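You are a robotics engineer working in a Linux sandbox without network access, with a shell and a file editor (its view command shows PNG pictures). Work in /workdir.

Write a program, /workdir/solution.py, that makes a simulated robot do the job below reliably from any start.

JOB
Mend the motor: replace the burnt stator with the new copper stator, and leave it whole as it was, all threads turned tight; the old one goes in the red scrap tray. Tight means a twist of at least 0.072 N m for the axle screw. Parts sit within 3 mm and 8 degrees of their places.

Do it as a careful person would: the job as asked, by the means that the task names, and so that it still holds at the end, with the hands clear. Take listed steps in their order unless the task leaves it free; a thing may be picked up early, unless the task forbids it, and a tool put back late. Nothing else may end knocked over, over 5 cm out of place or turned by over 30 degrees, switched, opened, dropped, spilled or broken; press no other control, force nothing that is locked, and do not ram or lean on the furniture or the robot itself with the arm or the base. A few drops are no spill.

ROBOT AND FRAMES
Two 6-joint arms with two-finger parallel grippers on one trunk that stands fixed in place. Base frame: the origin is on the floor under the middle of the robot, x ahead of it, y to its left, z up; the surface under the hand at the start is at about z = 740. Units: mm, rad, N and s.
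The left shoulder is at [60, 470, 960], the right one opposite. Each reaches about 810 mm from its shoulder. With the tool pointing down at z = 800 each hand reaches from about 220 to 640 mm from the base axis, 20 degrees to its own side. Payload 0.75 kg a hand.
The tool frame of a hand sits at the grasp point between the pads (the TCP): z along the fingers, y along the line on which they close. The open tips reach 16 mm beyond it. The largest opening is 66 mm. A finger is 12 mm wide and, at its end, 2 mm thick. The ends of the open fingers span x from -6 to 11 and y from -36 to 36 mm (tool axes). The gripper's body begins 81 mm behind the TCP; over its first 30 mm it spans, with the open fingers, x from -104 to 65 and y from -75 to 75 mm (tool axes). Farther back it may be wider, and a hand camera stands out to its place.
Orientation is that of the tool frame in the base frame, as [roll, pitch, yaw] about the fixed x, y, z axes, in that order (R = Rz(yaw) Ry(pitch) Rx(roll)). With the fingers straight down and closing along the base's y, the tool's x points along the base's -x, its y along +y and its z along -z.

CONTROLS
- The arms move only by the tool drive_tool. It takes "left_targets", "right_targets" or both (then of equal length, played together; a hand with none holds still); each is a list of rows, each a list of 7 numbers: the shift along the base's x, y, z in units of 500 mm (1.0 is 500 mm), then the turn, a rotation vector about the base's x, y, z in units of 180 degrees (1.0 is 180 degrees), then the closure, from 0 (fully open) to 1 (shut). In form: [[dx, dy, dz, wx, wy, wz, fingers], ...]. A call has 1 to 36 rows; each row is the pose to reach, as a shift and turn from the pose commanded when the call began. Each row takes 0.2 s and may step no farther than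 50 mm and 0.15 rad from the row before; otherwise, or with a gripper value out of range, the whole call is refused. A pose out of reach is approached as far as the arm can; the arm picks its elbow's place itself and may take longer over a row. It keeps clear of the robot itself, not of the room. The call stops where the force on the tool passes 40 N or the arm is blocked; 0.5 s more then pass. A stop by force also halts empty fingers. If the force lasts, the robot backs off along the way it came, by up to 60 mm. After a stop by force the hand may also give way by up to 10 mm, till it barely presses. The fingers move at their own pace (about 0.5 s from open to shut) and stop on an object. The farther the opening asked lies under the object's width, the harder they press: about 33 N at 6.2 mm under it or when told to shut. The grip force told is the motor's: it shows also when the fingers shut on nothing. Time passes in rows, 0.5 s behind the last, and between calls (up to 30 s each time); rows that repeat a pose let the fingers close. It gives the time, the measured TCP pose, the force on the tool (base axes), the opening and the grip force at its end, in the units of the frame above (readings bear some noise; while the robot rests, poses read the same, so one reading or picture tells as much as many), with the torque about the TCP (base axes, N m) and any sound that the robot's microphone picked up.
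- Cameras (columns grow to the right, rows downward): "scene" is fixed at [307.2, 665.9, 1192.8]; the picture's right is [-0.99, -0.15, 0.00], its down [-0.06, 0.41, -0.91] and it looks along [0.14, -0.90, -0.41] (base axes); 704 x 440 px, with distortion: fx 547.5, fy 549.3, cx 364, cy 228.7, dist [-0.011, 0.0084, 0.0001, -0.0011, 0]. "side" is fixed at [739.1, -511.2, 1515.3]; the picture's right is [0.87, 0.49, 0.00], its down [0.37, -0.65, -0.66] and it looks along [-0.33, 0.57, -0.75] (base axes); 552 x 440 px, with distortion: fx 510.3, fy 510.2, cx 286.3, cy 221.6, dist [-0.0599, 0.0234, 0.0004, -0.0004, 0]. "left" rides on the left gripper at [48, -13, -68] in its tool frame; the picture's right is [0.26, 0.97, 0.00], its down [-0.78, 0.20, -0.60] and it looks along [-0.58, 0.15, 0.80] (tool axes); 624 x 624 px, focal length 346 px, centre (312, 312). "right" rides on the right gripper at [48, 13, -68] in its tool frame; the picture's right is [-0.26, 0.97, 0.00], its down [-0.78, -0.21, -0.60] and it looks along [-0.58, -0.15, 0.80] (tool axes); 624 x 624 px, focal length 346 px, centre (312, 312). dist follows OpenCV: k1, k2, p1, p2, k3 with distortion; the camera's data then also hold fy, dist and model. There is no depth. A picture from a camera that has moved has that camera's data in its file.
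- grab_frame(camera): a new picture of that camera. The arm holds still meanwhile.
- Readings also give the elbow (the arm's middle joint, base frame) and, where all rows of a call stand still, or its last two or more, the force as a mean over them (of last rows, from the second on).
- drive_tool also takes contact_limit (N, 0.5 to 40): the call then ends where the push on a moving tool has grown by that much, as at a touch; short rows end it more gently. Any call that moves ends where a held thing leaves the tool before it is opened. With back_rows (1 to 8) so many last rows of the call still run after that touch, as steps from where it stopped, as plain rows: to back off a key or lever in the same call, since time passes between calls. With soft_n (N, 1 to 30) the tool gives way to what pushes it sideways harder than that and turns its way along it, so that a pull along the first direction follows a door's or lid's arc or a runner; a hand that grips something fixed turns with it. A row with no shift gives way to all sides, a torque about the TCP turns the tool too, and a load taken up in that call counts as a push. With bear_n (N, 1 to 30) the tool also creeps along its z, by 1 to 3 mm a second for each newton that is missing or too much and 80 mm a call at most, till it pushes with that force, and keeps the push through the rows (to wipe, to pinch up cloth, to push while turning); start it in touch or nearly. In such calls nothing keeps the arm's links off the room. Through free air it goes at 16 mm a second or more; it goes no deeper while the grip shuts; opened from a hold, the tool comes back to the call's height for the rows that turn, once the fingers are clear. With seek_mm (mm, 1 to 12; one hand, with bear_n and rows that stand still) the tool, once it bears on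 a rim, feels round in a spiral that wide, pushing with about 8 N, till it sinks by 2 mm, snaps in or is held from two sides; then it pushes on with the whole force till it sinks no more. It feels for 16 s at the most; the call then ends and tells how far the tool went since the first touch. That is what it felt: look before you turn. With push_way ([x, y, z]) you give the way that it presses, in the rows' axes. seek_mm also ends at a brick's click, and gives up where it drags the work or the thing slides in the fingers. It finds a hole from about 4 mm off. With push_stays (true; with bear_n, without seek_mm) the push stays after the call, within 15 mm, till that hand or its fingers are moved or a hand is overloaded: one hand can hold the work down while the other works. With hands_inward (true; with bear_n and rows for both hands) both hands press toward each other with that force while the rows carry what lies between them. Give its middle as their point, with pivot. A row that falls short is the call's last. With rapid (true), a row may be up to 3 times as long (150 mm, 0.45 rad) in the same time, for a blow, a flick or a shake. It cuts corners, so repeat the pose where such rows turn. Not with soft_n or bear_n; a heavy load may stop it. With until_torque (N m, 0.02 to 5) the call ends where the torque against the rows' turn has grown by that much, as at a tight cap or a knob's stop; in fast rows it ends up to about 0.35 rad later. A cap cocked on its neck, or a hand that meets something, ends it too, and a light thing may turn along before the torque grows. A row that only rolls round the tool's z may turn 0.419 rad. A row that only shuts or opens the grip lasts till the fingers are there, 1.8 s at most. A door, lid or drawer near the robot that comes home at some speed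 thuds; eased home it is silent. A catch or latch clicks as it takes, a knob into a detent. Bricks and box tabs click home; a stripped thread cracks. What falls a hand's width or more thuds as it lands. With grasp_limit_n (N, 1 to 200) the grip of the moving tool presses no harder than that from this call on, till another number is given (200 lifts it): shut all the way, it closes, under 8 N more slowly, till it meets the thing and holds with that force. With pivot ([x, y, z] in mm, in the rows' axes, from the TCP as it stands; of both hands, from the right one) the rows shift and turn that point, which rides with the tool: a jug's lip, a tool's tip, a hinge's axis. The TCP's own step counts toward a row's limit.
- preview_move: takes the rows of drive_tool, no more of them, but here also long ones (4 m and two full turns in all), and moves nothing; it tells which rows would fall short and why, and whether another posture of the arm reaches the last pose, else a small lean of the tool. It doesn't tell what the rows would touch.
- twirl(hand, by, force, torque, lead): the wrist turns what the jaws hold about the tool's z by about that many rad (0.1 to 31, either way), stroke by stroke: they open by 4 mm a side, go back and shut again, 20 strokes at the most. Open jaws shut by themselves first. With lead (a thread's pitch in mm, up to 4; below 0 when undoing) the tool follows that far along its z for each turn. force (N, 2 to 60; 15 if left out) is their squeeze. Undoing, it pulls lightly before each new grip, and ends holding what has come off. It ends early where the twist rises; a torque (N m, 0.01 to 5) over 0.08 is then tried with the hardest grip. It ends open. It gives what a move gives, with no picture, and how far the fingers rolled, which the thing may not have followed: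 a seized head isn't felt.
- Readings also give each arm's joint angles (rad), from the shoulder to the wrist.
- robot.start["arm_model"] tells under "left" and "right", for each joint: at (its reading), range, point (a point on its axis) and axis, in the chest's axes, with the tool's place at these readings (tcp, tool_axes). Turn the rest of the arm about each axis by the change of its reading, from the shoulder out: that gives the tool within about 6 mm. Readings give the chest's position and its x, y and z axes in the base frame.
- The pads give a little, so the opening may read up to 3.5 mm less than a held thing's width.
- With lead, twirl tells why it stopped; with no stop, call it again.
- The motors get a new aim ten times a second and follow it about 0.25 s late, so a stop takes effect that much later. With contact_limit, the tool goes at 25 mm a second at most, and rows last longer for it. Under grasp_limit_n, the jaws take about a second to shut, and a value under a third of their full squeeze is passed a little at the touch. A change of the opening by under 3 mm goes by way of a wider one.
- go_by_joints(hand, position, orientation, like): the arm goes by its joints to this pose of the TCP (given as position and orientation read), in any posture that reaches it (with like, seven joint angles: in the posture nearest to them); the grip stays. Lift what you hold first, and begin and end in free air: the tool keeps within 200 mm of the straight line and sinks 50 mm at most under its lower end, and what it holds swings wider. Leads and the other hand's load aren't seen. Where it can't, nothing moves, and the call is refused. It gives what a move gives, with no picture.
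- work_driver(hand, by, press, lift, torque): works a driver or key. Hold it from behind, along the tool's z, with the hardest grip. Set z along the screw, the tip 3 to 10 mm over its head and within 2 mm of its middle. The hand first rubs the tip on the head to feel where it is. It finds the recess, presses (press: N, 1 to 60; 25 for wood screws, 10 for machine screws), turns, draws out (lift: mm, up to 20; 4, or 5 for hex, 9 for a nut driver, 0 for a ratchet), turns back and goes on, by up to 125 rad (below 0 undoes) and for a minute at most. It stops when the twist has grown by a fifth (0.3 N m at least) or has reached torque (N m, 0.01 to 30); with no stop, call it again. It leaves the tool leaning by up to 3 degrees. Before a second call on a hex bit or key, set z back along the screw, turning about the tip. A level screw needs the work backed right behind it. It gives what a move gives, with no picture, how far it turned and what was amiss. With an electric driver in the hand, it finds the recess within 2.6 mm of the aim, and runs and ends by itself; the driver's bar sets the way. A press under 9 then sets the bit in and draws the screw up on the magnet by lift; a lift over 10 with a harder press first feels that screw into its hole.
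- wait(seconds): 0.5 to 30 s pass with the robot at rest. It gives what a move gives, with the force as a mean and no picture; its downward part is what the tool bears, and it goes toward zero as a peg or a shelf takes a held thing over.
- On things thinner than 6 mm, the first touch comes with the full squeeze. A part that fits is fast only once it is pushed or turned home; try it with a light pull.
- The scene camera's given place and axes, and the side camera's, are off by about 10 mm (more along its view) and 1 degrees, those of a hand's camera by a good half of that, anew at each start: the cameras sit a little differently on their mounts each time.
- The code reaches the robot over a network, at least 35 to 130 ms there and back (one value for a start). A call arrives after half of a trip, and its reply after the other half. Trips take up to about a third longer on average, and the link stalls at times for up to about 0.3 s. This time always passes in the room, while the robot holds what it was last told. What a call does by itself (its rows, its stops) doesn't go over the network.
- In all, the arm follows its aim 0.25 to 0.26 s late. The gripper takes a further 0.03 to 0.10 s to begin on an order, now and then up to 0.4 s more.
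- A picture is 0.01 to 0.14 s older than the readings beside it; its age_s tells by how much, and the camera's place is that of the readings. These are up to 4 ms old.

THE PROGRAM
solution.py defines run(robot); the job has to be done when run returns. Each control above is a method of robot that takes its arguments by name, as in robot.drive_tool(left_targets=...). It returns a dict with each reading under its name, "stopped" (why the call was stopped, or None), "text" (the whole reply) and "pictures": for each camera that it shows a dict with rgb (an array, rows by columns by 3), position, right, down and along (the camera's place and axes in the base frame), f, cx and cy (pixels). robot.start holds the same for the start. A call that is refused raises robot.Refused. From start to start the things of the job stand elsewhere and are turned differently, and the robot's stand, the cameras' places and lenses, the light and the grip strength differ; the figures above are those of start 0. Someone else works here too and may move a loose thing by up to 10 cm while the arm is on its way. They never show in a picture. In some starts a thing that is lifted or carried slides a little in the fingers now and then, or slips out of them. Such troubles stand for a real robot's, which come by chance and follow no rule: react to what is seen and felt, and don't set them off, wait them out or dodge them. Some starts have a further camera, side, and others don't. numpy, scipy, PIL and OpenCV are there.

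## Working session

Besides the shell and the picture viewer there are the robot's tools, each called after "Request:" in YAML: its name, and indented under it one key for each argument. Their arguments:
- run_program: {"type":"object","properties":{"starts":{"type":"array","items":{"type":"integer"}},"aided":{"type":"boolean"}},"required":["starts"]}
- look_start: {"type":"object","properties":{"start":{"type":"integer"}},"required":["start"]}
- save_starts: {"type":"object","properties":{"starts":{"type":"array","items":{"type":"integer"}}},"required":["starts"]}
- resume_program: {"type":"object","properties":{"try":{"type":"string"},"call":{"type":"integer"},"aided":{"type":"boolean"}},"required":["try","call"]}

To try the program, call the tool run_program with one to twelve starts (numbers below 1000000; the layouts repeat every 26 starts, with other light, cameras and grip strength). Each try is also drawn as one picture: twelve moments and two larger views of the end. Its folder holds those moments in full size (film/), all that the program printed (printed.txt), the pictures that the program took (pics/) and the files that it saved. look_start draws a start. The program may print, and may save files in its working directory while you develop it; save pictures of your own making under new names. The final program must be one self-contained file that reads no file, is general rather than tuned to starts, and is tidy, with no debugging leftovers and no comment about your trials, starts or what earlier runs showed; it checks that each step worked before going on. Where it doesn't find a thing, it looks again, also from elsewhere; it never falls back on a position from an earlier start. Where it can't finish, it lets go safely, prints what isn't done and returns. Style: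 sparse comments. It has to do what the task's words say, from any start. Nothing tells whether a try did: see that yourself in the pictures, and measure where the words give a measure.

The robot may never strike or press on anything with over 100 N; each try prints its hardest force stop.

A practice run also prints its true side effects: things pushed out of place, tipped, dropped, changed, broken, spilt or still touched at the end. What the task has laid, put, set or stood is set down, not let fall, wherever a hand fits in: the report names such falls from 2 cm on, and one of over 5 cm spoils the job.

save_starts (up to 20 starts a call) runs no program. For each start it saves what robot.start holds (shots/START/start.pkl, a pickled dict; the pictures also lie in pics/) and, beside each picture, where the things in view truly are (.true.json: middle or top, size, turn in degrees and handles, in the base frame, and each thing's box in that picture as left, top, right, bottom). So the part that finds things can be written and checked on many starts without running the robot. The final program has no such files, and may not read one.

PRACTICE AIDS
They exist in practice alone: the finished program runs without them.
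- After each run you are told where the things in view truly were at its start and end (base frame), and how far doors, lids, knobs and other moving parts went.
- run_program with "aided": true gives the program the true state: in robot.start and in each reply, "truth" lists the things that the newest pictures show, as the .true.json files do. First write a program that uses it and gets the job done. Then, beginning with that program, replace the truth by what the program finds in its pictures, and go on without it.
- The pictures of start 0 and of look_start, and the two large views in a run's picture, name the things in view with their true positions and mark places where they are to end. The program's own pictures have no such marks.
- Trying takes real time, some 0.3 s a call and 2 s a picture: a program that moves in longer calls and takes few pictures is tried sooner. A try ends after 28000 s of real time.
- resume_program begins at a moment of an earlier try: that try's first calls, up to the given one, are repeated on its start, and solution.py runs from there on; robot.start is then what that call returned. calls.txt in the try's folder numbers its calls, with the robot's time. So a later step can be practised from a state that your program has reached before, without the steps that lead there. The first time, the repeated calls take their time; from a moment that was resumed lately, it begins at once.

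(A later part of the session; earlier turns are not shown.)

```bash
cd /workdir && cat src/a_geom.py src/b_edges.py src/c_arm.py
```

```text
"""Replace the burnt stator of the lift motor: strip the axle, swap the stator, rebuild, tighten."""
import copy
from functools import lru_cache

import cv2
import numpy as np
from scipy.ndimage import gaussian_filter1d
from scipy.spatial.transform import Rotation

UP = np.array([0., 0., 1.])
DOWN = np.diag([-1., 1., -1.])
JOINTS = [0, 1, 3, 4, 5, 6]


class Trouble(Exception):
    pass


def vec(*v):
    return np.array(v, float)


def norm(v):
    return float(np.linalg.norm(v))


def unit(v):
    return v / (np.linalg.norm(v, axis=-1, keepdims=True) + 1e-12)


def rot(v):
    return Rotation.from_rotvec(v).as_matrix()


def rotvec(R):
    return Rotation.from_matrix(R).as_rotvec()


def spin(angle):
    return rot([0, 0, angle])


def orthonormal(R):
    u, _, v = np.linalg.svd(R)
    return u @ v


def between(a, b):
    """The least turn that takes direction a to b."""
    axis = np.cross(a, b)
    return unit(axis) * np.arctan2(norm(axis), a @ b)


def tilt(R):
    return float(np.arccos(np.clip(abs(R[2, 2]), 0, 1)))


def levelled(R):
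    return rot(between(R[:, 2], UP * np.sign(R[2, 2]))) @ R


def azimuth(v):
    return float(np.arctan2(v[1], v[0]))


def wrap(a, period=2 * np.pi):
    return (a + period / 2) % period - period / 2


def facing(yaw, lean=0.):
    """Tool axes with the fingers down, the camera looking toward yaw and the tips swung that way by lean."""
    return spin(yaw) @ rot([0, -lean, 0]) @ DOWN


class Chain:
    def __init__(self, model, chest):
        self.at = np.array(model['at'])[JOINTS]
        self.limits = np.array(model['range'])[JOINTS]
        self.points = np.array(model['point'])[JOINTS] + chest
        self.axes = unit(np.array(model['axis'])[JOINTS])
        self.tcp = np.array(model['tcp']) + chest
        self.R = orthonormal(np.array(model['tool_axes']).T)
        self.shoulder = self.points[1]
        upper, self.forearm = self.points[2] - self.shoulder, norm(self.points[4] - self.points[2])
        self.span = norm(upper) + self.forearm
        self.hand = norm(self.tcp - self.points[4])
        lowest = rot(self.axes[1] * (self.limits[1, 1] - self.at[1])) @ upper
        self.lowest_elbow = norm(lowest[:2]), lowest[2]

    def forward(self, q):
        R, t, axes, points = np.eye(3), np.zeros(3), [], []
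        turns = Rotation.from_rotvec(self.axes * (q - self.at)[:, None]).as_matrix()
        for axis, point, Q in zip(self.axes, self.points, turns):
            axes.append(R @ axis)
            points.append(R @ point + t)
            t = t + R @ (point - Q @ point)
            R = R @ Q
        p = R @ self.tcp + t
        return p, R @ self.R, np.vstack([np.cross(axes, p - np.array(points)).T, np.transpose(axes)])

    def inverse(self, p, R, q):
        q = np.array(q, float)
        for _ in range(40):
            p0, R0, J = self.forward(q)
            step = np.linalg.lstsq(J, np.r_[p - p0, rotvec(R @ R0.T)], rcond=None)[0]
            q += step / max(1, np.abs(step).max() / .3)
            q[2] = max(q[2], .3)
            if np.abs(step).max() < 1e-6:
                break
        return q

    def slack(self, p, R):
        """How much farther the wrist could go from the shoulder at this tool pose."""
        wrist, (elbow_r, elbow_z) = p - self.hand * R[..., 2] - self.shoulder, self.lowest_elbow
        r, z = np.linalg.norm(wrist[..., :2], axis=-1), wrist[..., 2]
        return np.where(z * elbow_r > r * elbow_z, self.span - np.hypot(r, z), self.forearm - np.hypot(r - elbow_r, z - elbow_z))


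# Hue and its spread, then ranges of saturation and value, once the table's colour has been brought to TEAL.
TEAL = vec(90, 143, 143)
COLOURS = {'table': (180, 13, (.24, .52), (45, 400)), 'blue': (211, 16, (.6, 1), (35, 400)),
           'red': (357, 13, (.45, 1), (30, 400)), 'copper': (24, 14, (.35, 1), (60, 400)),
           'yellow': (48, 12, (.5, 1), (70, 400)), 'dark': (0, 180, (0, .6), (0, 58)),
           'brass': (44, 14, (.36, 1), (55, 400)), 'black': (0, 180, (0, 1), (-1, 36))}


def disc(radius):
    return cv2.getStructuringElement(cv2.MORPH_ELLIPSE, (2 * radius + 1,) * 2)


def white_balance(picture):
    rgb = np.asarray(picture['rgb'])[..., :3].astype(np.float32)
    h, s, v = cv2.split(cv2.cvtColor(rgb, cv2.COLOR_RGB2HSV))
    table = (np.abs(h - 180) < 28) & (s > .2) & (s < .6) & (v > 50)
    return TEAL / np.median(rgb[table], 0) if table.mean() > .05 else np.ones(3)


def sample(image, p):
    p = np.asarray(p, np.float32)
    flat = p.reshape(-1, p.shape[-2], 2)
    out = cv2.remap(image, flat[..., 0], flat[..., 1], cv2.INTER_LINEAR, borderMode=cv2.BORDER_REPLICATE)
    return out.reshape(p.shape[:-1] + image.shape[2:])


class Shot:
    """A picture with the place (t) and axes (R) of its camera; covered marks what the hand hides."""

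    def __init__(self, picture, R=None, t=None, balance=1.):
        self.image = (np.asarray(picture['rgb'])[..., :3] * balance).astype(np.float32)
        self.f = vec(picture['f'], picture.get('fy', picture['f']))
        self.c = vec(picture['cx'], picture['cy']) - .5
        self.R = orthonormal(np.stack([picture[k] for k in ('right', 'down', 'along')], 1)) if R is None else R
        self.t = np.array(picture['position'], float) if t is None else t
        self.covered = np.zeros(self.image.shape[:2], np.uint8)

    def redrawn(self, image):
        shot = copy.copy(self)
        shot.image = image
        return shot

    def greyness(self):
        """The picture as bare metal shows in it: light and even, whatever the shading."""
        return self.redrawn(np.dstack([255 * self.image.min(2) / (self.image.max(2) + 20), .2 * self.image.mean(2)]))

    def project(self, P):
        X = (P - self.t) @ self.R
        return X[..., :2] / np.maximum(X[..., 2:], 1) * self.f + self.c

    def ray(self, p):
        u = (np.asarray(p, float) - self.c) / self.f
        return np.concatenate([u, np.ones_like(u[..., :1])], -1) @ self.R.T

    def drop(self, p, z):
        d = self.ray(p)
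        return self.t + d * ((z - self.t[2]) / np.minimum(d[..., 2:], -1e-3))

    def sees(self, p, margin=5):
        h, w = self.covered.shape
        i = np.clip(np.rint(p), 0, [w - 1, h - 1]).astype(int)
        return (p > margin).all(-1) & (p < [w - margin, h - margin]).all(-1) & (self.covered[i[..., 1], i[..., 0]] == 0)

    @lru_cache(2)
    def coloured(self, name):
        h, s, v = cv2.split(cv2.cvtColor(cv2.GaussianBlur(self.image, (0, 0), .8), cv2.COLOR_RGB2HSV))
        hue, spread, saturation, value = COLOURS[name]
        mask = (np.abs(wrap(h - hue, 360)) <= spread) & (s >= saturation[0]) & (s <= saturation[1])
        return (mask & (v > value[0]) & (v < value[1]) & (self.covered == 0)).astype(np.float32)

    def share(self, name, P, unseen=0.):
        """How many of the points in view have this colour, as a share."""
        p = self.project(P)
        seen = self.sees(p)
        return float(sample(self.coloured(name), p)[seen].mean()) if seen.sum() > len(p) / 4 else unseen

    def blobs(self, name, z, join=3):
        """Patches of a colour, as places on the plane at z with their areas in square mm."""
        mask = cv2.morphologyEx(self.coloured(name), cv2.MORPH_CLOSE, disc(join)).astype(np.uint8)
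        for contour in cv2.findContours(mask, cv2.RETR_EXTERNAL, cv2.CHAIN_APPROX_NONE)[0]:
            if len(contour) > 16 and (unit(self.ray(contour[:, 0]))[:, 2] < -.35).all():
                hull = self.drop(cv2.convexHull(contour)[:, 0], z)[:, :2].astype(np.float32)
                m = cv2.moments(hull)
                if m['m00'] > 20:
                    yield vec(m['m10'] / m['m00'], m['m01'] / m['m00'], z), m['m00'], hull

    def across(self, P, T):
        """Image points and outward normals of edge points P that run anticlockwise along T."""
        p = self.project(P)
        d = unit(self.project(P + .01 * T) - p)
        return p, np.stack([-d[..., 1], d[..., 0]], -1)

    @lru_cache(1)
    def slopes(self):
        g = cv2.GaussianBlur(np.sqrt(self.image + 8), (0, 0), 1.3)
        return [cv2.Sobel(g, cv2.CV_32F, a, 1 - a, scale=.125) for a in (1, 0)]

    def contrast(self, p, n):
        gx, gy = self.slopes()
        return np.linalg.norm(sample(gx, p) * n[..., :1] + sample(gy, p) * n[..., 1:], axis=-1)

    def edges(self, p, n, reach):
        """Offset along n and strength of the sharpest edge near each p."""
        s = np.arange(-reach - 3, reach + 3.01, .5)
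        profile = sample(self.image, p[:, None] + s[:, None] * n[:, None])
        d = 2 * np.linalg.norm(gaussian_filter1d(profile, 1.6, axis=1, order=1), axis=2)
        peak = (d[:, 6:-6] >= d[:, 5:-7]) & (d[:, 6:-6] >= d[:, 7:-5])
        rank = np.where(peak, np.sqrt(d[:, 6:-6]) / (1 + .5 * (s[6:-6] / reach) ** 2), 0)
        i, k = np.arange(len(p)), rank.argmax(1) + 6
        bend = np.minimum(d[i, k - 1] - 2 * d[i, k] + d[i, k + 1], -1e-6)
        return s[k] + np.clip(.25 * (d[i, k - 1] - d[i, k + 1]) / bend, -.5, .5), d[i, k] * peak.any(1)


class Fit:
    def __init__(self, R, t, share, count, information):
        self.R, self.t, self.share, self.count, self.information = R, t, share, count, information
        self.match = 0.

    def score(self):
        return self.match + self.share + self.count / 200


def fit_outline(shot, outline, R, t, prior, reaches=(4, 2.5, 1.5, 1.5), centre=None):
    """Pose (R, t) that lays outline(camera place in the thing's frame) on the picture's edges.

    prior holds the standard deviations of shift and turn about centre (the first guess if left out)."""
    R0, t0 = (R, t) if centre is None else centre
    stiff = np.diag(1 / np.asarray(prior, float) ** 2) if np.ndim(prior) == 1 else prior
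    share, count, information = 0., 0, np.zeros((6, 6))
    for reach in reaches:
        P, T = outline((shot.t - t) @ R)
        p, n = shot.across(P @ R.T + t, T @ R.T)
        seen = shot.sees(p)
        if seen.sum() < 8:
            return Fit(R, t, 0., 0, np.zeros((6, 6)))
        P, p, n = P[seen], p[seen], n[seen]
        offset, strength = shot.edges(p, n, reach)
        goal, found = p + offset[:, None] * n, strength > 2
        for scale in (reach / 2, reach / 3, reach / 4, reach / 4):
            W = P @ R.T + t
            X = (W - shot.t) @ shot.R
            e = ((X[:, :2] / X[:, 2:] * shot.f + shot.c - goal) * n).sum(1)
            m = n * shot.f / X[:, 2:]
            g = np.c_[m, -(m * X[:, :2]).sum(1) / X[:, 2]] @ shot.R.T
            A = np.c_[g, np.cross(W - t, g)]
            weight = found / (1 + (e / scale) ** 2) ** 1.5 * min(1, 25 / len(e)) / scale ** 2
            information = A.T @ (A * weight[:, None])
            x = -np.linalg.solve(information + stiff, A.T @ (weight * e) + stiff @ np.r_[t - t0, rotvec(R @ R0.T)])
            R, t = rot(x[3:]) @ R, t + x[:3]
        good = found & (np.abs(e) < .9)
        share, count = good.mean(), int(good.sum())
    return Fit(R, t, share, count, information)


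def best_shift(shot, outline, R, t, shifts):
    """Of the given shifts of a thing, the one that shows most contrast along its outline."""
    P, T = outline((shot.t - t) @ R)
    every = max(1, len(P) // 90)
    p, n = shot.across((P[::every] @ R.T + t)[None] + shifts[:, None], (T[::every] @ R.T)[None])
    seen = shot.sees(p)
    score = (np.tanh(shot.contrast(p, n) / .5) * seen).sum(1) / (seen.sum(1) + .15 * p.shape[1])
    return t + shifts[score.argmax()], score.max()


def grid(half, step):
    axes = [np.arange(-np.floor(h / step), np.floor(h / step) + .5) * step for h in half]
    return np.stack(np.meshgrid(*axes, indexing='ij'), -1).reshape(-1, len(half))


def ring(radius, z, count=72):
    a = np.linspace(0, 2 * np.pi, count, endpoint=False)
    return np.c_[radius * np.cos(a), radius * np.sin(a), z + 0 * a], np.c_[-np.sin(a), np.cos(a), 0 * a]


def frame(a, b, z, count=30):
    corners = np.array([[a, -b, z], [a, b, z], [-a, b, z], [-a, -b, z]])
    sides = np.roll(corners, -1, 0) - corners
    P = corners[:, None] + np.linspace(.04, .96, count)[:, None] * sides[:, None]
    return P.reshape(-1, 3), np.repeat(unit(sides), count, 0)


def segment(a, b, count=3):
    a, b = vec(*a), vec(*b)
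    return np.linspace(a, b, count), np.tile(unit(b - a), (count, 1))


def around(P, count):
    return np.vstack([np.asarray(P, float) @ spin(2 * np.pi * i / count).T for i in range(count)])


def repeated(edge, count):
    return around(edge[0], count), around(edge[1], count)


def turned_away(edge, eye):
    """Edge points whose side wall the eye can't see, so that they lie on the silhouette."""
    P, T = edge
    return (np.cross(T, UP) * (eye - P)).sum(1) < 0


def behind(P, eye, radius, low, high, axis=(0, 0)):
    """Points that an upright cylinder hides from an eye above them."""
    start = np.maximum(low, P[:, 2])
    slant = (eye - P)[:, :2] / np.maximum(eye[2] - P[:, 2:], 1)
    a = P[:, :2] - axis + slant * (start - P[:, 2])[:, None]
    d = slant * (high - start)[:, None]
    s = np.clip(-(a * d).sum(1) / ((d * d).sum(1) + 1e-9), 0, 1)
    return (start < high) & (np.linalg.norm(a + s[:, None] * d, axis=1) < radius)


def only(edge, keep):
    return edge[0][keep], edge[1][keep]


def far_side(edge, eye):
    return only(edge, turned_away(edge, eye))


def near_side(edge, eye):
    return only(edge, ~turned_away(edge, eye))


def unhidden(edge, eye, *cylinder):
    return only(edge, ~behind(edge[0], eye, *cylinder))


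def joined(*edges):
    return np.vstack([e[0] for e in edges]), np.vstack([e[1] for e in edges])


# The three straight edges of a fingertip, in tool axes from its pad's plane.
FINGER = np.array([[[10.5, 7.36, 4.], [8.1, 2.01, 16.15]],
                   [[8.1, 0., 16.15], [-1.6, -.13, 15.84]],
                   [[-1.6, -.13, 15.84], [-5.9, 1.08, 4.05]]])
TIP = 16.


def finger_outline(width):
    edges = []
    for side in (-1, 1):
        for (a, b), s in zip(FINGER, (np.linspace(-.8, .9, 24), np.linspace(.15, .85, 8), np.linspace(.1, 1.8, 24))):
            P = (a + s[:, None] * (b - a) + [0, width / 2, 0]) * [1, side, 1]
            edges.append((P, np.tile(unit(b - a) * [side, 1, side], (len(s), 1))))
    return joined(*edges)


def find_mount(picture, R, t, width):
    """Place of a hand camera in its tool frame, from the outline of the dark fingers."""
    shot, outline = Shot(picture, R, t), finger_outline(width)
    light = cv2.GaussianBlur(np.log(shot.image.max(2) + 10), (0, 0), 2)
    shifts = (grid((13, 13, 18), 1.5) * [1, 1, 1.5]) @ R.T
    p, n = shot.across(outline[0][None, ::2] + shifts[:, None], outline[1][None, ::2])
    score = np.clip(sample(light, p + 5 * n) - sample(light, p - 5 * n), -1, 1).mean(1)
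    fit = fit_outline(shot, lambda eye: outline, np.eye(3), shifts[score.argmax()], [30] * 3 + [.03] * 3, (7, 4, 2, 1.5, 1.5))
    return fit.R.T @ R, fit.R.T @ (t - fit.t), fit.share


def cover(shot, P):
    hull = cv2.convexHull(np.rint(shot.project(P)).astype(np.int32))
    cv2.fillConvexPoly(shot.covered, hull, 1)
    cv2.polylines(shot.covered, [hull], True, 1, 9)


def cover_fingers(shot, p, R, width):
    a, b, c = FINGER
    corners = np.array([a[1], b[0], b[1], c[0] + 5.2 * (c[1] - c[0]), a[1] + 5.2 * (a[0] - a[1]), [24, 30, -44]])
    for side in (-1, 1):
        cover(shot, ((corners + [0, width / 2, 0]) * [1, side, 1]) @ R.T + p)


# Per joint, rad: half the play that friction leaves about the command, and the sag under the arm's weight.
PLAY = vec(2.5, 14, 6, 4, 5, 4) / 1000
SAG = vec(0, -22, -7, 0, 1, 0) / 1000
RUN_UP = vec(6, 12, 10, 12, 12, 12) / 1000
OPEN = 66.
ROLL = 2.9


class Stuck(Trouble):
    pass


class Lost(Trouble):
    def __init__(self, thing, how='is not where it was'):
        super().__init__(f'the {thing.name} {how}')
        self.thing = thing


class Arm:
    """One arm. Poses count from the top of the motor's plate, under the axle (the site), and are true ones:
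    the readings are corrected by the joint offsets that the pictures reveal."""

    def __init__(self, robot, hand, state):
        self.robot, self.hand, self.state = robot, hand, state
        self.side = 1 if hand == 'left' else -1
        self.chain = Chain(robot.start['arm_model'][hand], np.array(robot.start['chest position']))
        self.site = np.eye(3), vec(0, 0, 750)
        self.offsets, self.sag, self.landings, self.heading = np.zeros(6), SAG, 0, np.zeros(6)
        self.aim, self.in_step, self.closure = self.q, False, 0.
        self.load = self.held = None
        self.views = []
        picture = robot.start['pictures'][hand]
        given, (p, R) = Shot(picture), self.read_pose()
        self.given_mount = self.mount = R.T @ given.R, R.T @ (given.t - p)
        self.balance = white_balance(picture)
        self.mount_known = False
        self.measure_mount(picture)

    def reading(self, name):
        return self.state[f'{self.hand}_{name}']

    def read_pose(self):
        return np.array(self.reading('position'), float), Rotation.from_euler('xyz', self.reading('orientation')).as_matrix()

    def to_site(self, p, R=np.eye(3)):
        return (p - self.site[1]) @ self.site[0], self.site[0].T @ R

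    def from_site(self, p, R):
        return p @ self.site[0].T + self.site[1], self.site[0] @ R

    def place(self, q):
        return self.to_site(*self.chain.forward(q + self.offsets)[:2])

    @property
    def q(self):
        return self.chain.inverse(*self.read_pose(), np.array(self.reading('joint angles'))[JOINTS])

    @property
    def pose(self):
        return self.place(self.q)

    @property
    def p(self):
        return self.pose[0]

    @property
    def R(self):
        return self.pose[1]

    @property
    def width(self):
        return self.reading('gripper_width')

    def slack(self, p, R):
        return self.chain.slack(*self.from_site(p, R))

    def outward(self, p):
        """The yaw that looks from the shoulder toward p."""
        return azimuth(p - self.to_site(self.chain.shoulder)[0])

    def within_reach(self, p, R):
        """p, drawn toward the shoulder if it is too far off."""
        p, back = np.array(p, float), spin(self.outward(p))[:, 0] * 3
        for _ in range(200):
            if self.slack(p, R) > 5:
                break
            p -= back
        return p

    def leaned(self, p, R, slack):
        """R, with the tips swung outward as far as it takes to have this much slack."""
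        angle = np.clip((slack - self.slack(p, R)) / self.chain.hand, 0, .15)
        return rot(-angle * spin(self.outward(p))[:, 1]) @ R

    def joints_for(self, p, R, near=None):
        return self.chain.inverse(*self.from_site(p, R), (self.q if near is None else near) + self.offsets) - self.offsets

    def note(self, reply):
        self.state.update({k: v for k, v in reply.items() if k.startswith(('left_', 'right_'))})
        return reply

    def jump(self, q):
        """Go by the joints, which also makes the commanded pose known exactly."""
        aim = q + self.sag
        p, R, _ = self.chain.forward(aim)
        try:
            reply = self.note(self.robot.go_by_joints(hand=self.hand, position=p.tolist(), like=np.insert(aim, 2, 0).tolist(),
                                                      orientation=Rotation.from_matrix(R).as_euler('xyz').tolist()))
        except self.robot.Refused:
            return
        self.in_step = not reply['stopped']
        self.aim = aim if self.in_step else self.q + self.sag

    def play(self, aims, closures=None, **options):
        """Send joint aims as rows of drive_tool; a step that is too long for a row is split."""
        closures = [self.closure] * len(aims) if closures is None else closures
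        steps, last = [], self.aim
        for aim, closure in zip(aims, closures):
            (p0, R0, _), (p1, R1, _) = self.chain.forward(last), self.chain.forward(aim)
            if self.in_step and np.abs(aim - last)[:5].max() < 1e-9:
                parts = int(abs(aim[5] - last[5]) / .415) + 1
            else:
                parts = int(max(norm(p1 - p0) / 44, norm(rotvec(R1 @ R0.T)) / .14, np.abs(aim - last).max() / .3)) + 1
            steps += [(last + (aim - last) * i / parts, closure) for i in range(1, parts + 1)]
            last = aim
        while steps:
            (p0, R0, _), rows = self.chain.forward(self.aim), []
            for aim, closure in steps[:36]:
                p, R, _ = self.chain.forward(aim)
                rows.append([*((p - p0) / 500).tolist(), *(rotvec(R @ R0.T) / np.pi).tolist(), float(closure)])
            reply = self.note(self.robot.drive_tool(**{self.hand + '_targets': rows}, **options))
            self.aim, self.closure, steps = aim, closure, steps[36:]
            if reply['stopped']:
                self.aim, self.in_step, steps = self.q + self.sag, False, []
            if self.load and self.width < self.load.width - 8:
                self.load.fell = True
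                raise Lost(self.let_go(), 'slipped out of the fingers')
        return not reply['stopped']

    def follow(self, poses):
        qs = [self.q]
        for p, R in poses:
            qs.append(self.joints_for(p, R, qs[-1]))
        return qs

    def line(self, p, R, step):
        """Joint angles along the straight line to a pose, both ends included."""
        p0, R0 = self.pose
        turn = rotvec(R @ R0.T)
        count = int(max(norm(p - p0) / step, norm(turn) / .13)) + 1
        return self.follow((p0 + s * (p - p0), rot(s * turn) @ R0) for s in np.arange(1, count + 1) / count)

    def lead(self, qs):
        """Aims that take the joints through these angles in spite of sag and friction."""
        aims = []
        for before, q in zip(qs, qs[1:]):
            self.heading = np.where(np.abs(q - before) > 4e-4, np.sign(q - before), self.heading)
            aims.append(q + self.sag + self.heading * PLAY)
        return aims

    def learn(self, q):
        """The sag is a running mean of the misses since the arm came here."""
        self.landings += 1
        self.sag = self.sag + np.clip(q - self.q, -.025, .025) / min(self.landings + .7, 5)

    def move(self, p, R, step=40., **options):
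        return self.play(self.lead(self.line(p, R, step)), **options)

    def land(self, p, R, side=.5, height=1., tries=6, rise=12 * UP, worst=30.):
        """Come down on a pose till it is met; friction repeats only when each joint arrives the same way."""
        goal = self.joints_for(p, R)
        back = self.joints_for(p + rise, R, goal) - goal
        back = np.where(np.abs(back) > .001, np.sign(back), 1) * np.maximum(np.abs(back), RUN_UP)
        for _ in range(tries):
            free = self.play(self.lead(self.line(p + rise, R, 25)[:-1] + [goal + back * s for s in (1, 1, .6, .25, 0)]))
            miss = self.p - p
            if not free or miss[2] > worst:
                return False
            self.learn(goal)
            if norm(miss[:2]) < side and abs(miss[2]) < height:
                break
        return norm(miss[:2]) < 2 * side and abs(miss[2]) < 2 * height

    def grip(self, width):
        return self.play([self.aim], [float(np.clip(1 - width / OPEN, 0, 1))])

    def roll(self, angle):
        return self.play([np.r_[self.aim[:5], angle]])

    def twist(self, angle):
        """Roll the wrist with no push left in the other joints."""
        self.heading, easy = np.zeros(6), (self.q + self.sag)[:5]
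        return self.play([np.r_[easy, self.aim[5]], np.r_[easy, angle]])

    def relax(self):
        """Take off whatever push the command still holds."""
        self.heading = np.zeros(6)
        self.play([self.q + self.sag])

    def lower(self, p, R):
        """Go straight down toward p for as long as the tool makes way; tells whether it got there."""
        height = self.p[2] - p[2]
        while True:
            self.move(p + max(height - 9, -6) * UP, R, step=2.5)
            before, height = height, self.p[2] - p[2]
            if height < 1.8 or before - height < 1.5 or norm((self.p - p)[:2]) > 3.5:
                return height < 1.8

    def hold(self, part):
        p, R = self.pose
        self.load, self.held, part.fell = part, (R.T @ part.R, (part.t - p) @ R), False

    def carry_along(self):
        p, R = self.pose
        self.load.R, self.load.t = R @ self.held[0], p + R @ self.held[1]

    def let_go(self):
        self.carry_along()
        part, self.load = self.load, None
        return part

    def measure_mount(self, picture):
        R, t, share = find_mount(picture, *self.given_mount, self.width)
        if share > .85:
            self.mount, self.mount_known = (R, t), True

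    def look(self):
        picture = self.robot.grab_frame(camera=self.hand)['pictures'][self.hand]
        if not self.mount_known and self.width > OPEN - 3:
            self.measure_mount(picture)
        shot = Shot(picture, balance=self.balance)
        shot.q = self.q
        self.place_camera(shot)
        cover_fingers(shot, *self.pose, self.width)
        return shot

    def place_camera(self, shot):
        p, R = self.place(shot.q)
        shot.R, shot.t = R @ self.mount[0], p + R @ self.mount[1]

    def shift_site(self, by):
        self.site = self.site[0], self.site[1] + self.site[0] @ by

    def calibrate(self, shot, fit):
        """Work out the joint offsets and the site anew, with one more view of the motor."""
        p, R = self.place(shot.q)
        noise = np.diag(vec(.4, .4, .5, .002, .002, .003) ** 2)
        weight = np.linalg.inv(np.linalg.inv(fit.information + np.diag(vec(1, 1, 1, 100, 100, 100) * 1e-3)) + noise)
        axes = np.kron(np.eye(2), self.site[0])
        self.views.append((shot.q, R.T @ fit.R, R.T @ (fit.t - p), axes @ weight @ axes.T))
        for _ in range(3):
            H = np.diag(np.r_[[1 / .04 ** 2] * 6, 1e-6, 1e-6, 1 / 3 ** 2, 1e-3])
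            b = H @ np.r_[self.offsets, 0, 0, self.site[1][2] - 750, 0]
            for q, R_seen, t_seen, weight in self.views:
                p, R, J = self.chain.forward(q + self.offsets)
                e = np.r_[p + R @ t_seen - self.site[1], rotvec(R @ R_seen @ self.site[0].T)]
                A = np.c_[J, -np.eye(6)[:, [0, 1, 2, 5]]]
                A[:3, :6] += np.cross(J[3:].T, R @ t_seen).T
                H, b = H + A.T @ weight @ A, b + A.T @ weight @ e
            x = -np.linalg.solve(H, b)
            self.offsets = self.offsets + x[:6]
            self.site = spin(x[9]) @ self.site[0], self.site[1] + x[6:9]
```

```bash
cd /workdir && cat src/d_things.py src/e_bench.py
```

```text
# Sizes of the motor, from the top of its plate.
TABLE = -10.
PLATE = (45.1, 60.1)
FLANGE = (24.5, 25.)
AXLE = 61.
WASHER = 67.
SCREW = 71.3
DRIVER = 152.


def base_outline(eye):
    return joined(unhidden(frame(*PLATE, -1.2), eye, 26.5, 18, 60), near_side(ring(FLANGE[0], 23.2), eye))


def motor_outline(eye):
    return unhidden(joined(base_outline(eye), far_side(ring(24.45, 57.7), eye)), eye, 10, 58, SCREW)


def spot_motor(shot, yaws):
    """The best fit of the whole motor to any blue patch of the bell's size that has the table around it."""
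    best = None
    for top, area, _ in shot.blobs('blue', 56):
        if 900 < area < 3600 and shot.share('table', top * [1, 1, 0] + ring(105, TABLE)[0]) > .4:
            guesses = [(*best_shift(shot, motor_outline, spin(yaw), top * [1, 1, 0], grid((12, 12, 0), 2)), yaw) for yaw in yaws]
            for t, _, yaw in sorted(guesses, key=lambda g: -g[1])[:3]:
                fit = fit_outline(shot.greyness(), motor_outline, spin(yaw), t, [20, 20, 20, .1, .1, .1], (10, 7, 5, 3, 2, 1.5, 1.5))
                if fit.share > .6 and fit.count > (best.count if best else 100):
                    best = fit
    return best


def spot_driver(shot):
    """The place of a yellow cap that has a dark handle under it."""
    for cap, area, _ in shot.blobs('yellow', DRIVER - 10):
        handle = cap - np.outer(np.arange(18, 56, 3), UP)
        if 300 < area < 1100 and shot.share('dark', handle) + shot.share('yellow', handle) > .6:
            return cap


def coverage(shot, tint, areas, R, places):
    """For each place of a thing, how much more of its first areas than of its second ones is tinted."""
    shares = []
    for P in areas:
        p = shot.project(places[:, None] + P @ R.T)
        seen = shot.sees(p)
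        shares.append((sample(tint, p) * seen).sum(1) / np.maximum(seen.sum(1), .6 * len(P)))
    return shares[0] - shares[1]


class Thing:
    """Something of known shape and colour. Its frame (R, t) has its origin in the middle of its top."""
    period, vague = 0., False
    least_match, least_share = .3, .5

    def __init__(self):
        self.R, self.t = np.eye(3), None

    def prepare(self, shot, t):
        """The picture to fit edges in, and how much each of its pixels has the thing's colour."""
        return shot, cv2.GaussianBlur(shot.coloured(self.colour), (0, 0), 1.5)

    def fit(self, shot, R, t, shift, turn, axes=np.eye(3)):
        """The pose that the picture shows within about shift and turn (along these axes) of R, t; None if it isn't there."""
        shot, tint = self.prepare(shot, t)
        areas, shift, turn = self.areas((shot.t - t) @ R), vec(*shift), vec(*turn)
        sight = rot(between(UP, unit(t - shot.t))) * [1, 1, 2.5]

        def places(middle, count, step):
            P = middle + grid((count * step,) * 3, step) @ sight.T
            return P[(np.abs((P - t) @ axes) <= shift + 1.5 * step).all(1) | (P == middle).all(1)]

        def best(turns, places):
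            scores = [coverage(shot, tint, areas, Q, places) for Q in turns]
            i, k = np.unravel_index(np.argmax(scores), np.shape(scores))
            return turns[i], places[k], scores[i][k]

        spins = [R @ spin(a) for a in np.unique(np.arange(-4, 5) * self.period / 9) if abs(a) <= turn[2]]
        turns = [rot(axes @ w) @ S for w in grid(turn * [1, 1, 0], .15) if norm(w) <= turn.max() for S in spins]
        R1, t1, _ = best(spins, places(t, 5, self.step))
        for step in (self.step / 2, self.step / 3):
            R1, t1, _ = best(turns, t1 + grid((step, step, 0), step) @ sight.T)
            R1, t1, _ = best([R1], places(t1, 3, step))
        both = np.kron(np.eye(2), axes)
        prior = both @ np.diag(1 / np.r_[shift, turn[:2], turn[2] if self.period else .001] ** 2) @ both.T
        reaches = np.maximum(self.step * shot.f[0] / norm(t - shot.t) * vec(1, .7, .5, .35, 0, 0), (3, 2.5, 2, 2, 1.5, 1.5))
        starts = [(R, t)] + [(R1, t1 + depth * (t1 - shot.t)) for depth in (0, -.03, .03)]
        fit = max((fit_outline(shot, self.outline, *start, prior, reaches, (R, t)) for start in starts), key=lambda f: f.count)
        fit.match = coverage(shot, tint, areas, fit.R, fit.t[None])[0]
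        return fit if fit.match > self.least_match and fit.share > self.least_share else None


class Tray(Thing):
    name, colour = 'scrap tray', 'red'
    half, height, floor = (65., 50.), 32., TABLE + 4
    period, step = np.pi, 5.
    least_match = .6

    def outline(self, eye, grow=0.):
        a, b = np.add(self.half, grow)
        return joined(far_side(frame(a, b, 0, 16), eye), near_side(frame(a, b, -self.height, 16), eye))

    def areas(self, eye):
        return self.outline(eye, -7)[0], self.outline(eye, 7)[0]

    def places(self, inset):
        """Places on its floor that keep this far from its walls."""
        return grid((*np.subtract(self.half, 3 + inset), 0), 4) @ self.R.T + np.r_[self.t[:2], self.floor]

    def holds(self, place):
        return (np.abs((place - self.t) @ self.R)[:2] < self.half).all() and place[2] < self.t[2] + 10

    def search(self, shot):
        for t, area, hull in shot.blobs(self.colour, TABLE + self.height / 2, 4):
            if 7000 < area < 30000:
                for quarter in (0, 90):
                    R = spin(np.radians(cv2.minAreaRect(hull)[2] + quarter))
                    fit = self.fit(shot, R, np.r_[t[:2], TABLE + self.height], (25, 25, 3), (.02, .02, .3))
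                    if fit:
                        yield fit


class Part(Thing):
    """A part of the motor. Its top sits at seat; going on, it first touches entry higher. It is gripped depth below its top."""
    doubt = .46, .46, 1

    def __init__(self, mounted=True):
        self.R, self.t = np.eye(3), vec(0, 0, self.seat) if mounted else None
        self.home, self.inspected, self.fell = np.eye(3), False, False

    def body(self):
        """Points round its top and its foot, in its own frame."""
        return np.vstack([ring(self.radius, z, 16)[0] for z in (0, -self.height)])

    @property
    def mounted(self):
        return self.on_axle and norm(self.t - [0, 0, self.seat]) < 3 and tilt(self.R) < .1

    @property
    def on_axle(self):
        """Seated, or perched anywhere over the flange."""
        return self.t is not None and norm(self.t[:2]) < FLANGE[0]

    def search(self, shot, top=None):
        """Fits to all patches of the right colour and size, with the top at this height or as on the table."""
        top = top or TABLE + 5 + self.height
        for t, area, _ in shot.blobs(self.colour, top - self.patch_depth, 4):
            if self.patch[0] < area < self.patch[1]:
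                fit = self.fit(shot, levelled(self.R), np.r_[t[:2], top], (self.radius / 2, self.radius / 2, 7), self.doubt)
                if fit:
                    yield fit

    def search_axle(self, shot):
        fits = [fit for top in self.seat + np.arange(0, self.entry + 5, 10) for fit in self.search(shot, top)]
        return max((fit for fit in fits if norm(fit.t[:2]) < FLANGE[0]), key=Fit.score, default=None)


class Stator(Part):
    radius, height, seat, entry, depth, width, opening = 20., 17., 42., 36., 7., 39.6, 56.
    period, step, patch, patch_depth = np.pi / 6, 2., (550, 2600), 2.
    sides = repeated(joined(segment((11, -1.87, -.55), (17, -3.16, -.55)), segment((17, 3.16, -.55), (11, 1.87, -.55))), 12)
    ends = repeated(segment((19, -2.5, -.6), (19, 2.5, -.6)), 12)
    windings = around([[r, y * r / 17, -1] for r in (11, 14, 17) for y in (-2, 0, 2)], 12)
    slots = around([[13, 0, -1], [17, 0, -1]] @ spin(np.pi / 12).T, 12)


class NewStator(Stator):
    name, colour = 'copper stator', 'copper'
    step, least_match, least_share = 1.5, .2, .55

    def prepare(self, shot, t):
        """Closing the dark lines between the wires leaves the edges of the windings."""
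        size = int(np.clip(.5 * shot.f[0] / norm(t - shot.t) + .5, 1, 3))
        shot = shot.redrawn(cv2.morphologyEx(shot.image, cv2.MORPH_CLOSE, disc(size)))
        orange = cv2.GaussianBlur(np.minimum(shot.image[..., 0] - shot.image[..., 2], 2.5 * (shot.image[..., 1] - shot.image[..., 2])), (0, 0), 1)
        return shot, np.clip(orange / 110, 0, 1)

    def outline(self, eye):
        return joined(ring(7.8, 0, 30), ring(4.33, 0, 18), self.sides, self.ends)

    def areas(self, eye):
        return self.windings, np.vstack([self.slots, ring(21.5, -1, 24)[0], ring(6.3, 0, 18)[0]])


class BurntStator(Stator):
    name, colour = 'burnt stator', 'black'
    patch_depth, least_match, doubt, vague = 6., .52, (.02, .02, .01), True

    def prepare(self, shot, t):
        return shot.redrawn(60 * np.log(shot.image + 8)), super().prepare(shot, t)[1]

    def outline(self, eye, grow=0.):
        return joined(far_side(ring(19.8 + grow, -1.5), eye), near_side(ring(19.8 + grow, -15.5), eye))

    def areas(self, eye):
        return self.windings, self.outline(eye, 3)[0]

    def search_axle(self, shot):
        """The bare flange is evenly dark; this stator on it shows twelve slots."""
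        t = self.seat * UP
        p = shot.project(t + ring(15, -1, 96)[0] + grid((2, 2, 0), 1)[:, None])
        value = sample(shot.image.max(2), p)
        light, dark = np.log(value + 8), (value < 82) & shot.sees(p)
        steps = np.clip(light - np.roll(light, 4, 1), -.3, .3) * (dark & np.roll(dark, 4, 1))
        if np.abs(np.fft.rfft(steps)[:, 12]).max() / 48 > .08:
            return Fit(self.home, t, 1., 0, None)


class Bearing(Part):
    name, colour = 'bearing', 'red'
    radius, height, seat, entry, depth, width, opening = 11., 11., 53., 19., 3., 20.4, 36.
    step, patch, patch_depth = 1., (130, 420), 0.

    def outline(self, eye):
        return joined(far_side(ring(11.08, -.54, 40), eye), near_side(ring(11.08, -10.32, 40), eye),
                      ring(8.8, -.23, 36), ring(6.24, -.23, 30), ring(4.41, 0, 20))

    def areas(self, eye):
        return ring(7.5, -.2, 30)[0], np.vstack([ring(10, 0, 20)[0], ring(5, 0, 20)[0]])


class Bell(Part):
    """The rotor bell; the washer and the loose screw ride on it."""
    name, colour = 'rotor bell', 'blue'
    radius, height, seat, entry, depth, width, opening = 24.3, 32., 58., 16., 12., 48.2, OPEN
    period, step, patch, patch_depth = np.pi / 3, 2., (1000, 3600), 2.
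    holes = repeated((ring(4.66, 0, 12)[0] + [0, 15, 0], ring(4.66, 0, 12)[1]), 6)

    def in_view(self, edge, eye):
        return unhidden(unhidden(edge, eye, 10, 0, 9), eye, 6, 9, 19)

    def outline(self, eye):
        return joined(self.in_view(joined(far_side(ring(24.3, 0), eye), near_side(self.holes, eye)), eye),
                      near_side(ring(24.5, -9.3, 48), eye), near_side(ring(24.5, -32.6, 48), eye))

    def areas(self, eye):
        face = np.vstack([ring(21.8, 0, 36)[0], around([[12, 0, 0], [15, 0, 0], [18, 0, 0]], 6)])
        holes = around([[0, 12.5, 0], [0, 17, 0], [2.3, 14.8, 0], [-2.3, 14.8, 0]], 6)
        return (self.in_view((face, face), eye)[0],
                np.vstack([self.in_view((holes, holes), eye)[0], far_side(ring(26.5, 0, 36), eye)[0], ring(6, 9, 8)[0]]))


class Washer(Part):
    """The brass washer with the loose screw in it; handled only if it hasn't stayed in its place on the bell."""
    name, colour = 'washer', 'brass'
    radius, height, seat, entry, depth, width, opening = 8.5, 9., WASHER, 10., 1.5, 16.5, 34.
    step, patch, patch_depth = 1., (120, 400), 1.
    least_match, least_share = .45, .45

    def prepare(self, shot, t):
        brass = (shot.image[..., 0] - shot.image[..., 2]) / (shot.image.sum(2) + 30)
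        return shot.redrawn(np.dstack([400 * np.clip(brass, 0, .25)] * 2)), np.clip(brass / .15, 0, 1)

    def outline(self, eye):
        return ring(8.83, -.5, 48)

    def areas(self, eye):
        return ring(7.2, 0, 36)[0], ring(10.5, 0, 36)[0]


class Screw(Thing):
    """The head of the axle screw, grey on the brass washer."""
    name, step, least_share = 'screw', .5, .35

    def prepare(self, shot, t):
        return shot.greyness(), np.clip((shot.greyness().image[..., 0] - 90) / 75, 0, 1)

    def outline(self, eye, grow=0.):
        return joined(far_side(ring(4.45 + grow, -.8, 32), eye), near_side(ring(4.62 + grow, -3.2, 32), eye))

    def areas(self, eye):
        return np.vstack([self.outline(eye, -grow)[0] for grow in (.6, 1.5)]), self.outline(eye, .8)[0]

    def recess(self, shot):
        """The head's top as seen from straight above, at 10 px a mm."""
        P = (grid((3, 3, 0), .1) + self.t).reshape(61, 61, 3)
        return sample(cv2.GaussianBlur(shot.image.mean(2), (0, 0), .8), shot.project(P))


def likeness(a, b):
    return float(cv2.matchTemplate(a, b[10:-10, 10:-10], cv2.TM_CCOEFF_NORMED).max())


def hand_points(arm, width):
    """Points on the hand and on what it holds, in tool axes, and the room that each should keep."""
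    near = [[x, side * (width / 2 + y), TIP - d] for d in (0, 6, 13, 22, 32, 44, 58, 72, 86)
            for x in (-1.6 - .36 * d, 3, 8.1 + .2 * d) for y in (0, 2 + .44 * d) for side in (-1, 1)]
    if arm.load:
        near += list(arm.load.body() @ arm.held[0].T + arm.held[1])
    far = np.vstack([grid((18, 27, 0), 9) + [52, -13 * arm.side, -58], grid((85, 75, 0), 15) + [-24, 0, -81],
                     grid((0, 75, 0), 15) + [65, 0, -81], grid((0, 75, 0), 15) + [-135, 0, -111], ring(60, -200, 12)[0]])
    return np.vstack([near, far]), np.r_[np.zeros(len(near)), np.full(len(far), 8.)]


class Bench:
    """What stands on the table. Ground that never showed the table's colour counts as taken."""
    CELL, HALF = 4., (440, 640, 0)

    def __init__(self, parts, tray):
        self.parts, self.tray, self.driver = parts, tray, None
        self.cells = (grid(self.HALF, self.CELL) + [0, 0, TABLE]).reshape(int(2 * self.HALF[0] / self.CELL) + 1, -1, 3)
        self.free = np.zeros(self.cells.shape[:2], bool)
        self.ground = self.inside = self.room = None

    def add(self, shot):
        p = shot.project(self.cells)
        table = cv2.erode(shot.coloured('table'), disc(2))
        self.free |= (sample(table, p) > .9) & shot.sees(p) & (unit(self.cells - shot.t)[..., 2] < -.4)
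        cap = spot_driver(shot)
        self.driver = self.driver if cap is None else cap
        self.redraw()

    def redraw(self):
        """Small patches of taken ground are low things; large ones rise from their near edge, as the leaflet does."""
        known = np.min([self.beside(self.cells, solid) for solid in self.solids()], 0) < 8
        taken = (~self.free & ~known).astype(np.uint8)
        large = cv2.morphologyEx(taken, cv2.MORPH_OPEN, disc(int(70 / self.CELL)))
        self.inside = self.CELL * cv2.distanceTransform(large, cv2.DIST_L2, 5)
        rows = np.arange(len(large))[:, None]
        edge = np.maximum.accumulate(np.where(large, -1, rows))
        depth = cv2.dilate(self.CELL * (rows - edge) * (edge >= 0), np.ones((1, 31))) * large
        self.ground = TABLE + np.clip(1.4 * cv2.dilate(np.maximum(self.inside, depth), np.ones((1, 7))), 8 * taken, 265)
        self.room = self.CELL * cv2.distanceTransform(self.free.astype(np.uint8), cv2.DIST_L2, 5)

    def rule_out(self, place, radius):
        self.free &= np.linalg.norm(self.cells[..., :2] - place[:2], axis=-1) > radius
        self.redraw()

    def cell(self, P):
        i = np.rint((P[..., :2] + self.HALF[:2]) / self.CELL).astype(int)
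        return tuple(np.clip(i[..., k], 0, self.free.shape[k] - 1) for k in (0, 1))

    def on_table(self, place):
        return self.inside[self.cell(place)] < 11

    def solids(self, skip=()):
        """Upright prisms with rounded corners: middle, axes, half sizes, corner radius and top."""
        axle, square = np.zeros(3), np.eye(3)
        solids = [(axle, square, np.add(PLATE, 1), 0, 0), (axle, square, 0, *FLANGE), (axle, square, 0, 7, AXLE)]
        if self.driver is not None:
            solids += [(self.driver, square, 0, 78, 46), (self.driver, square, 0, 17, DRIVER)]
        if self.tray.t is not None:
            (a, b), R, t = self.tray.half, self.tray.R, self.tray.t
            solids.append((t, R, (a, b), 0, self.tray.floor))
            solids += [(t + side * R @ wall, R, half, 1.5, TABLE + self.tray.height) for side in (-1, 1)
                       for wall, half in ((vec(a - 1.5, 0, 0), (0, b)), (vec(0, b - 1.5, 0), (a, 0)))]
        for part in self.parts:
            if part.t is not None and part not in skip:
                solids.append((part.t, square, 0, part.radius, part.t[2] + part.radius * np.sin(tilt(part.R))))
                if isinstance(part, Bell):
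                    solids.append((part.t, square, 0, 9, part.t[2] + 18))
        return solids

    @staticmethod
    def beside(P, solid):
        middle, R, half, radius, _ = solid
        return np.linalg.norm(np.maximum(np.abs((P[..., :2] - middle[:2]) @ R[:2, :2]) - half, 0), axis=-1) - radius

    def floor(self, place):
        return max([TABLE] + [solid[4] for solid in self.solids(self.parts) if self.beside(place, solid) < 0])

    def gap(self, P, skip=()):
        gap = (P[..., 2] - self.ground[self.cell(P)]) * np.where(self.inside[self.cell(P)] > 6, .6, 1)
        for solid in self.solids(skip):
            side, over = self.beside(P, solid) - 2, P[..., 2] - solid[4]
            gap = np.minimum(gap, np.where((side > 0) & (over > 0), np.hypot(side, over), np.maximum(side, over)))
        return gap

    def clearance(self, arm, p, R, width, skip=()):
        """The least room that the hand has at each of these poses."""
        points, room = hand_points(arm, width)
        return (self.gap(p[..., None, :] + points @ np.swapaxes(R, -1, -2), (*skip, arm.load)) - room).min(-1)

    def spots(self, part):
        """Places on the bare table for a part, with the room around it at each."""
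        places = self.cells[::3, ::3]
        room = np.min([self.room[::3, ::3] + 4] + [self.beside(places, solid) for solid in self.solids((part,))], 0) - part.radius
        return places[room > 10], room[room > 10]
```

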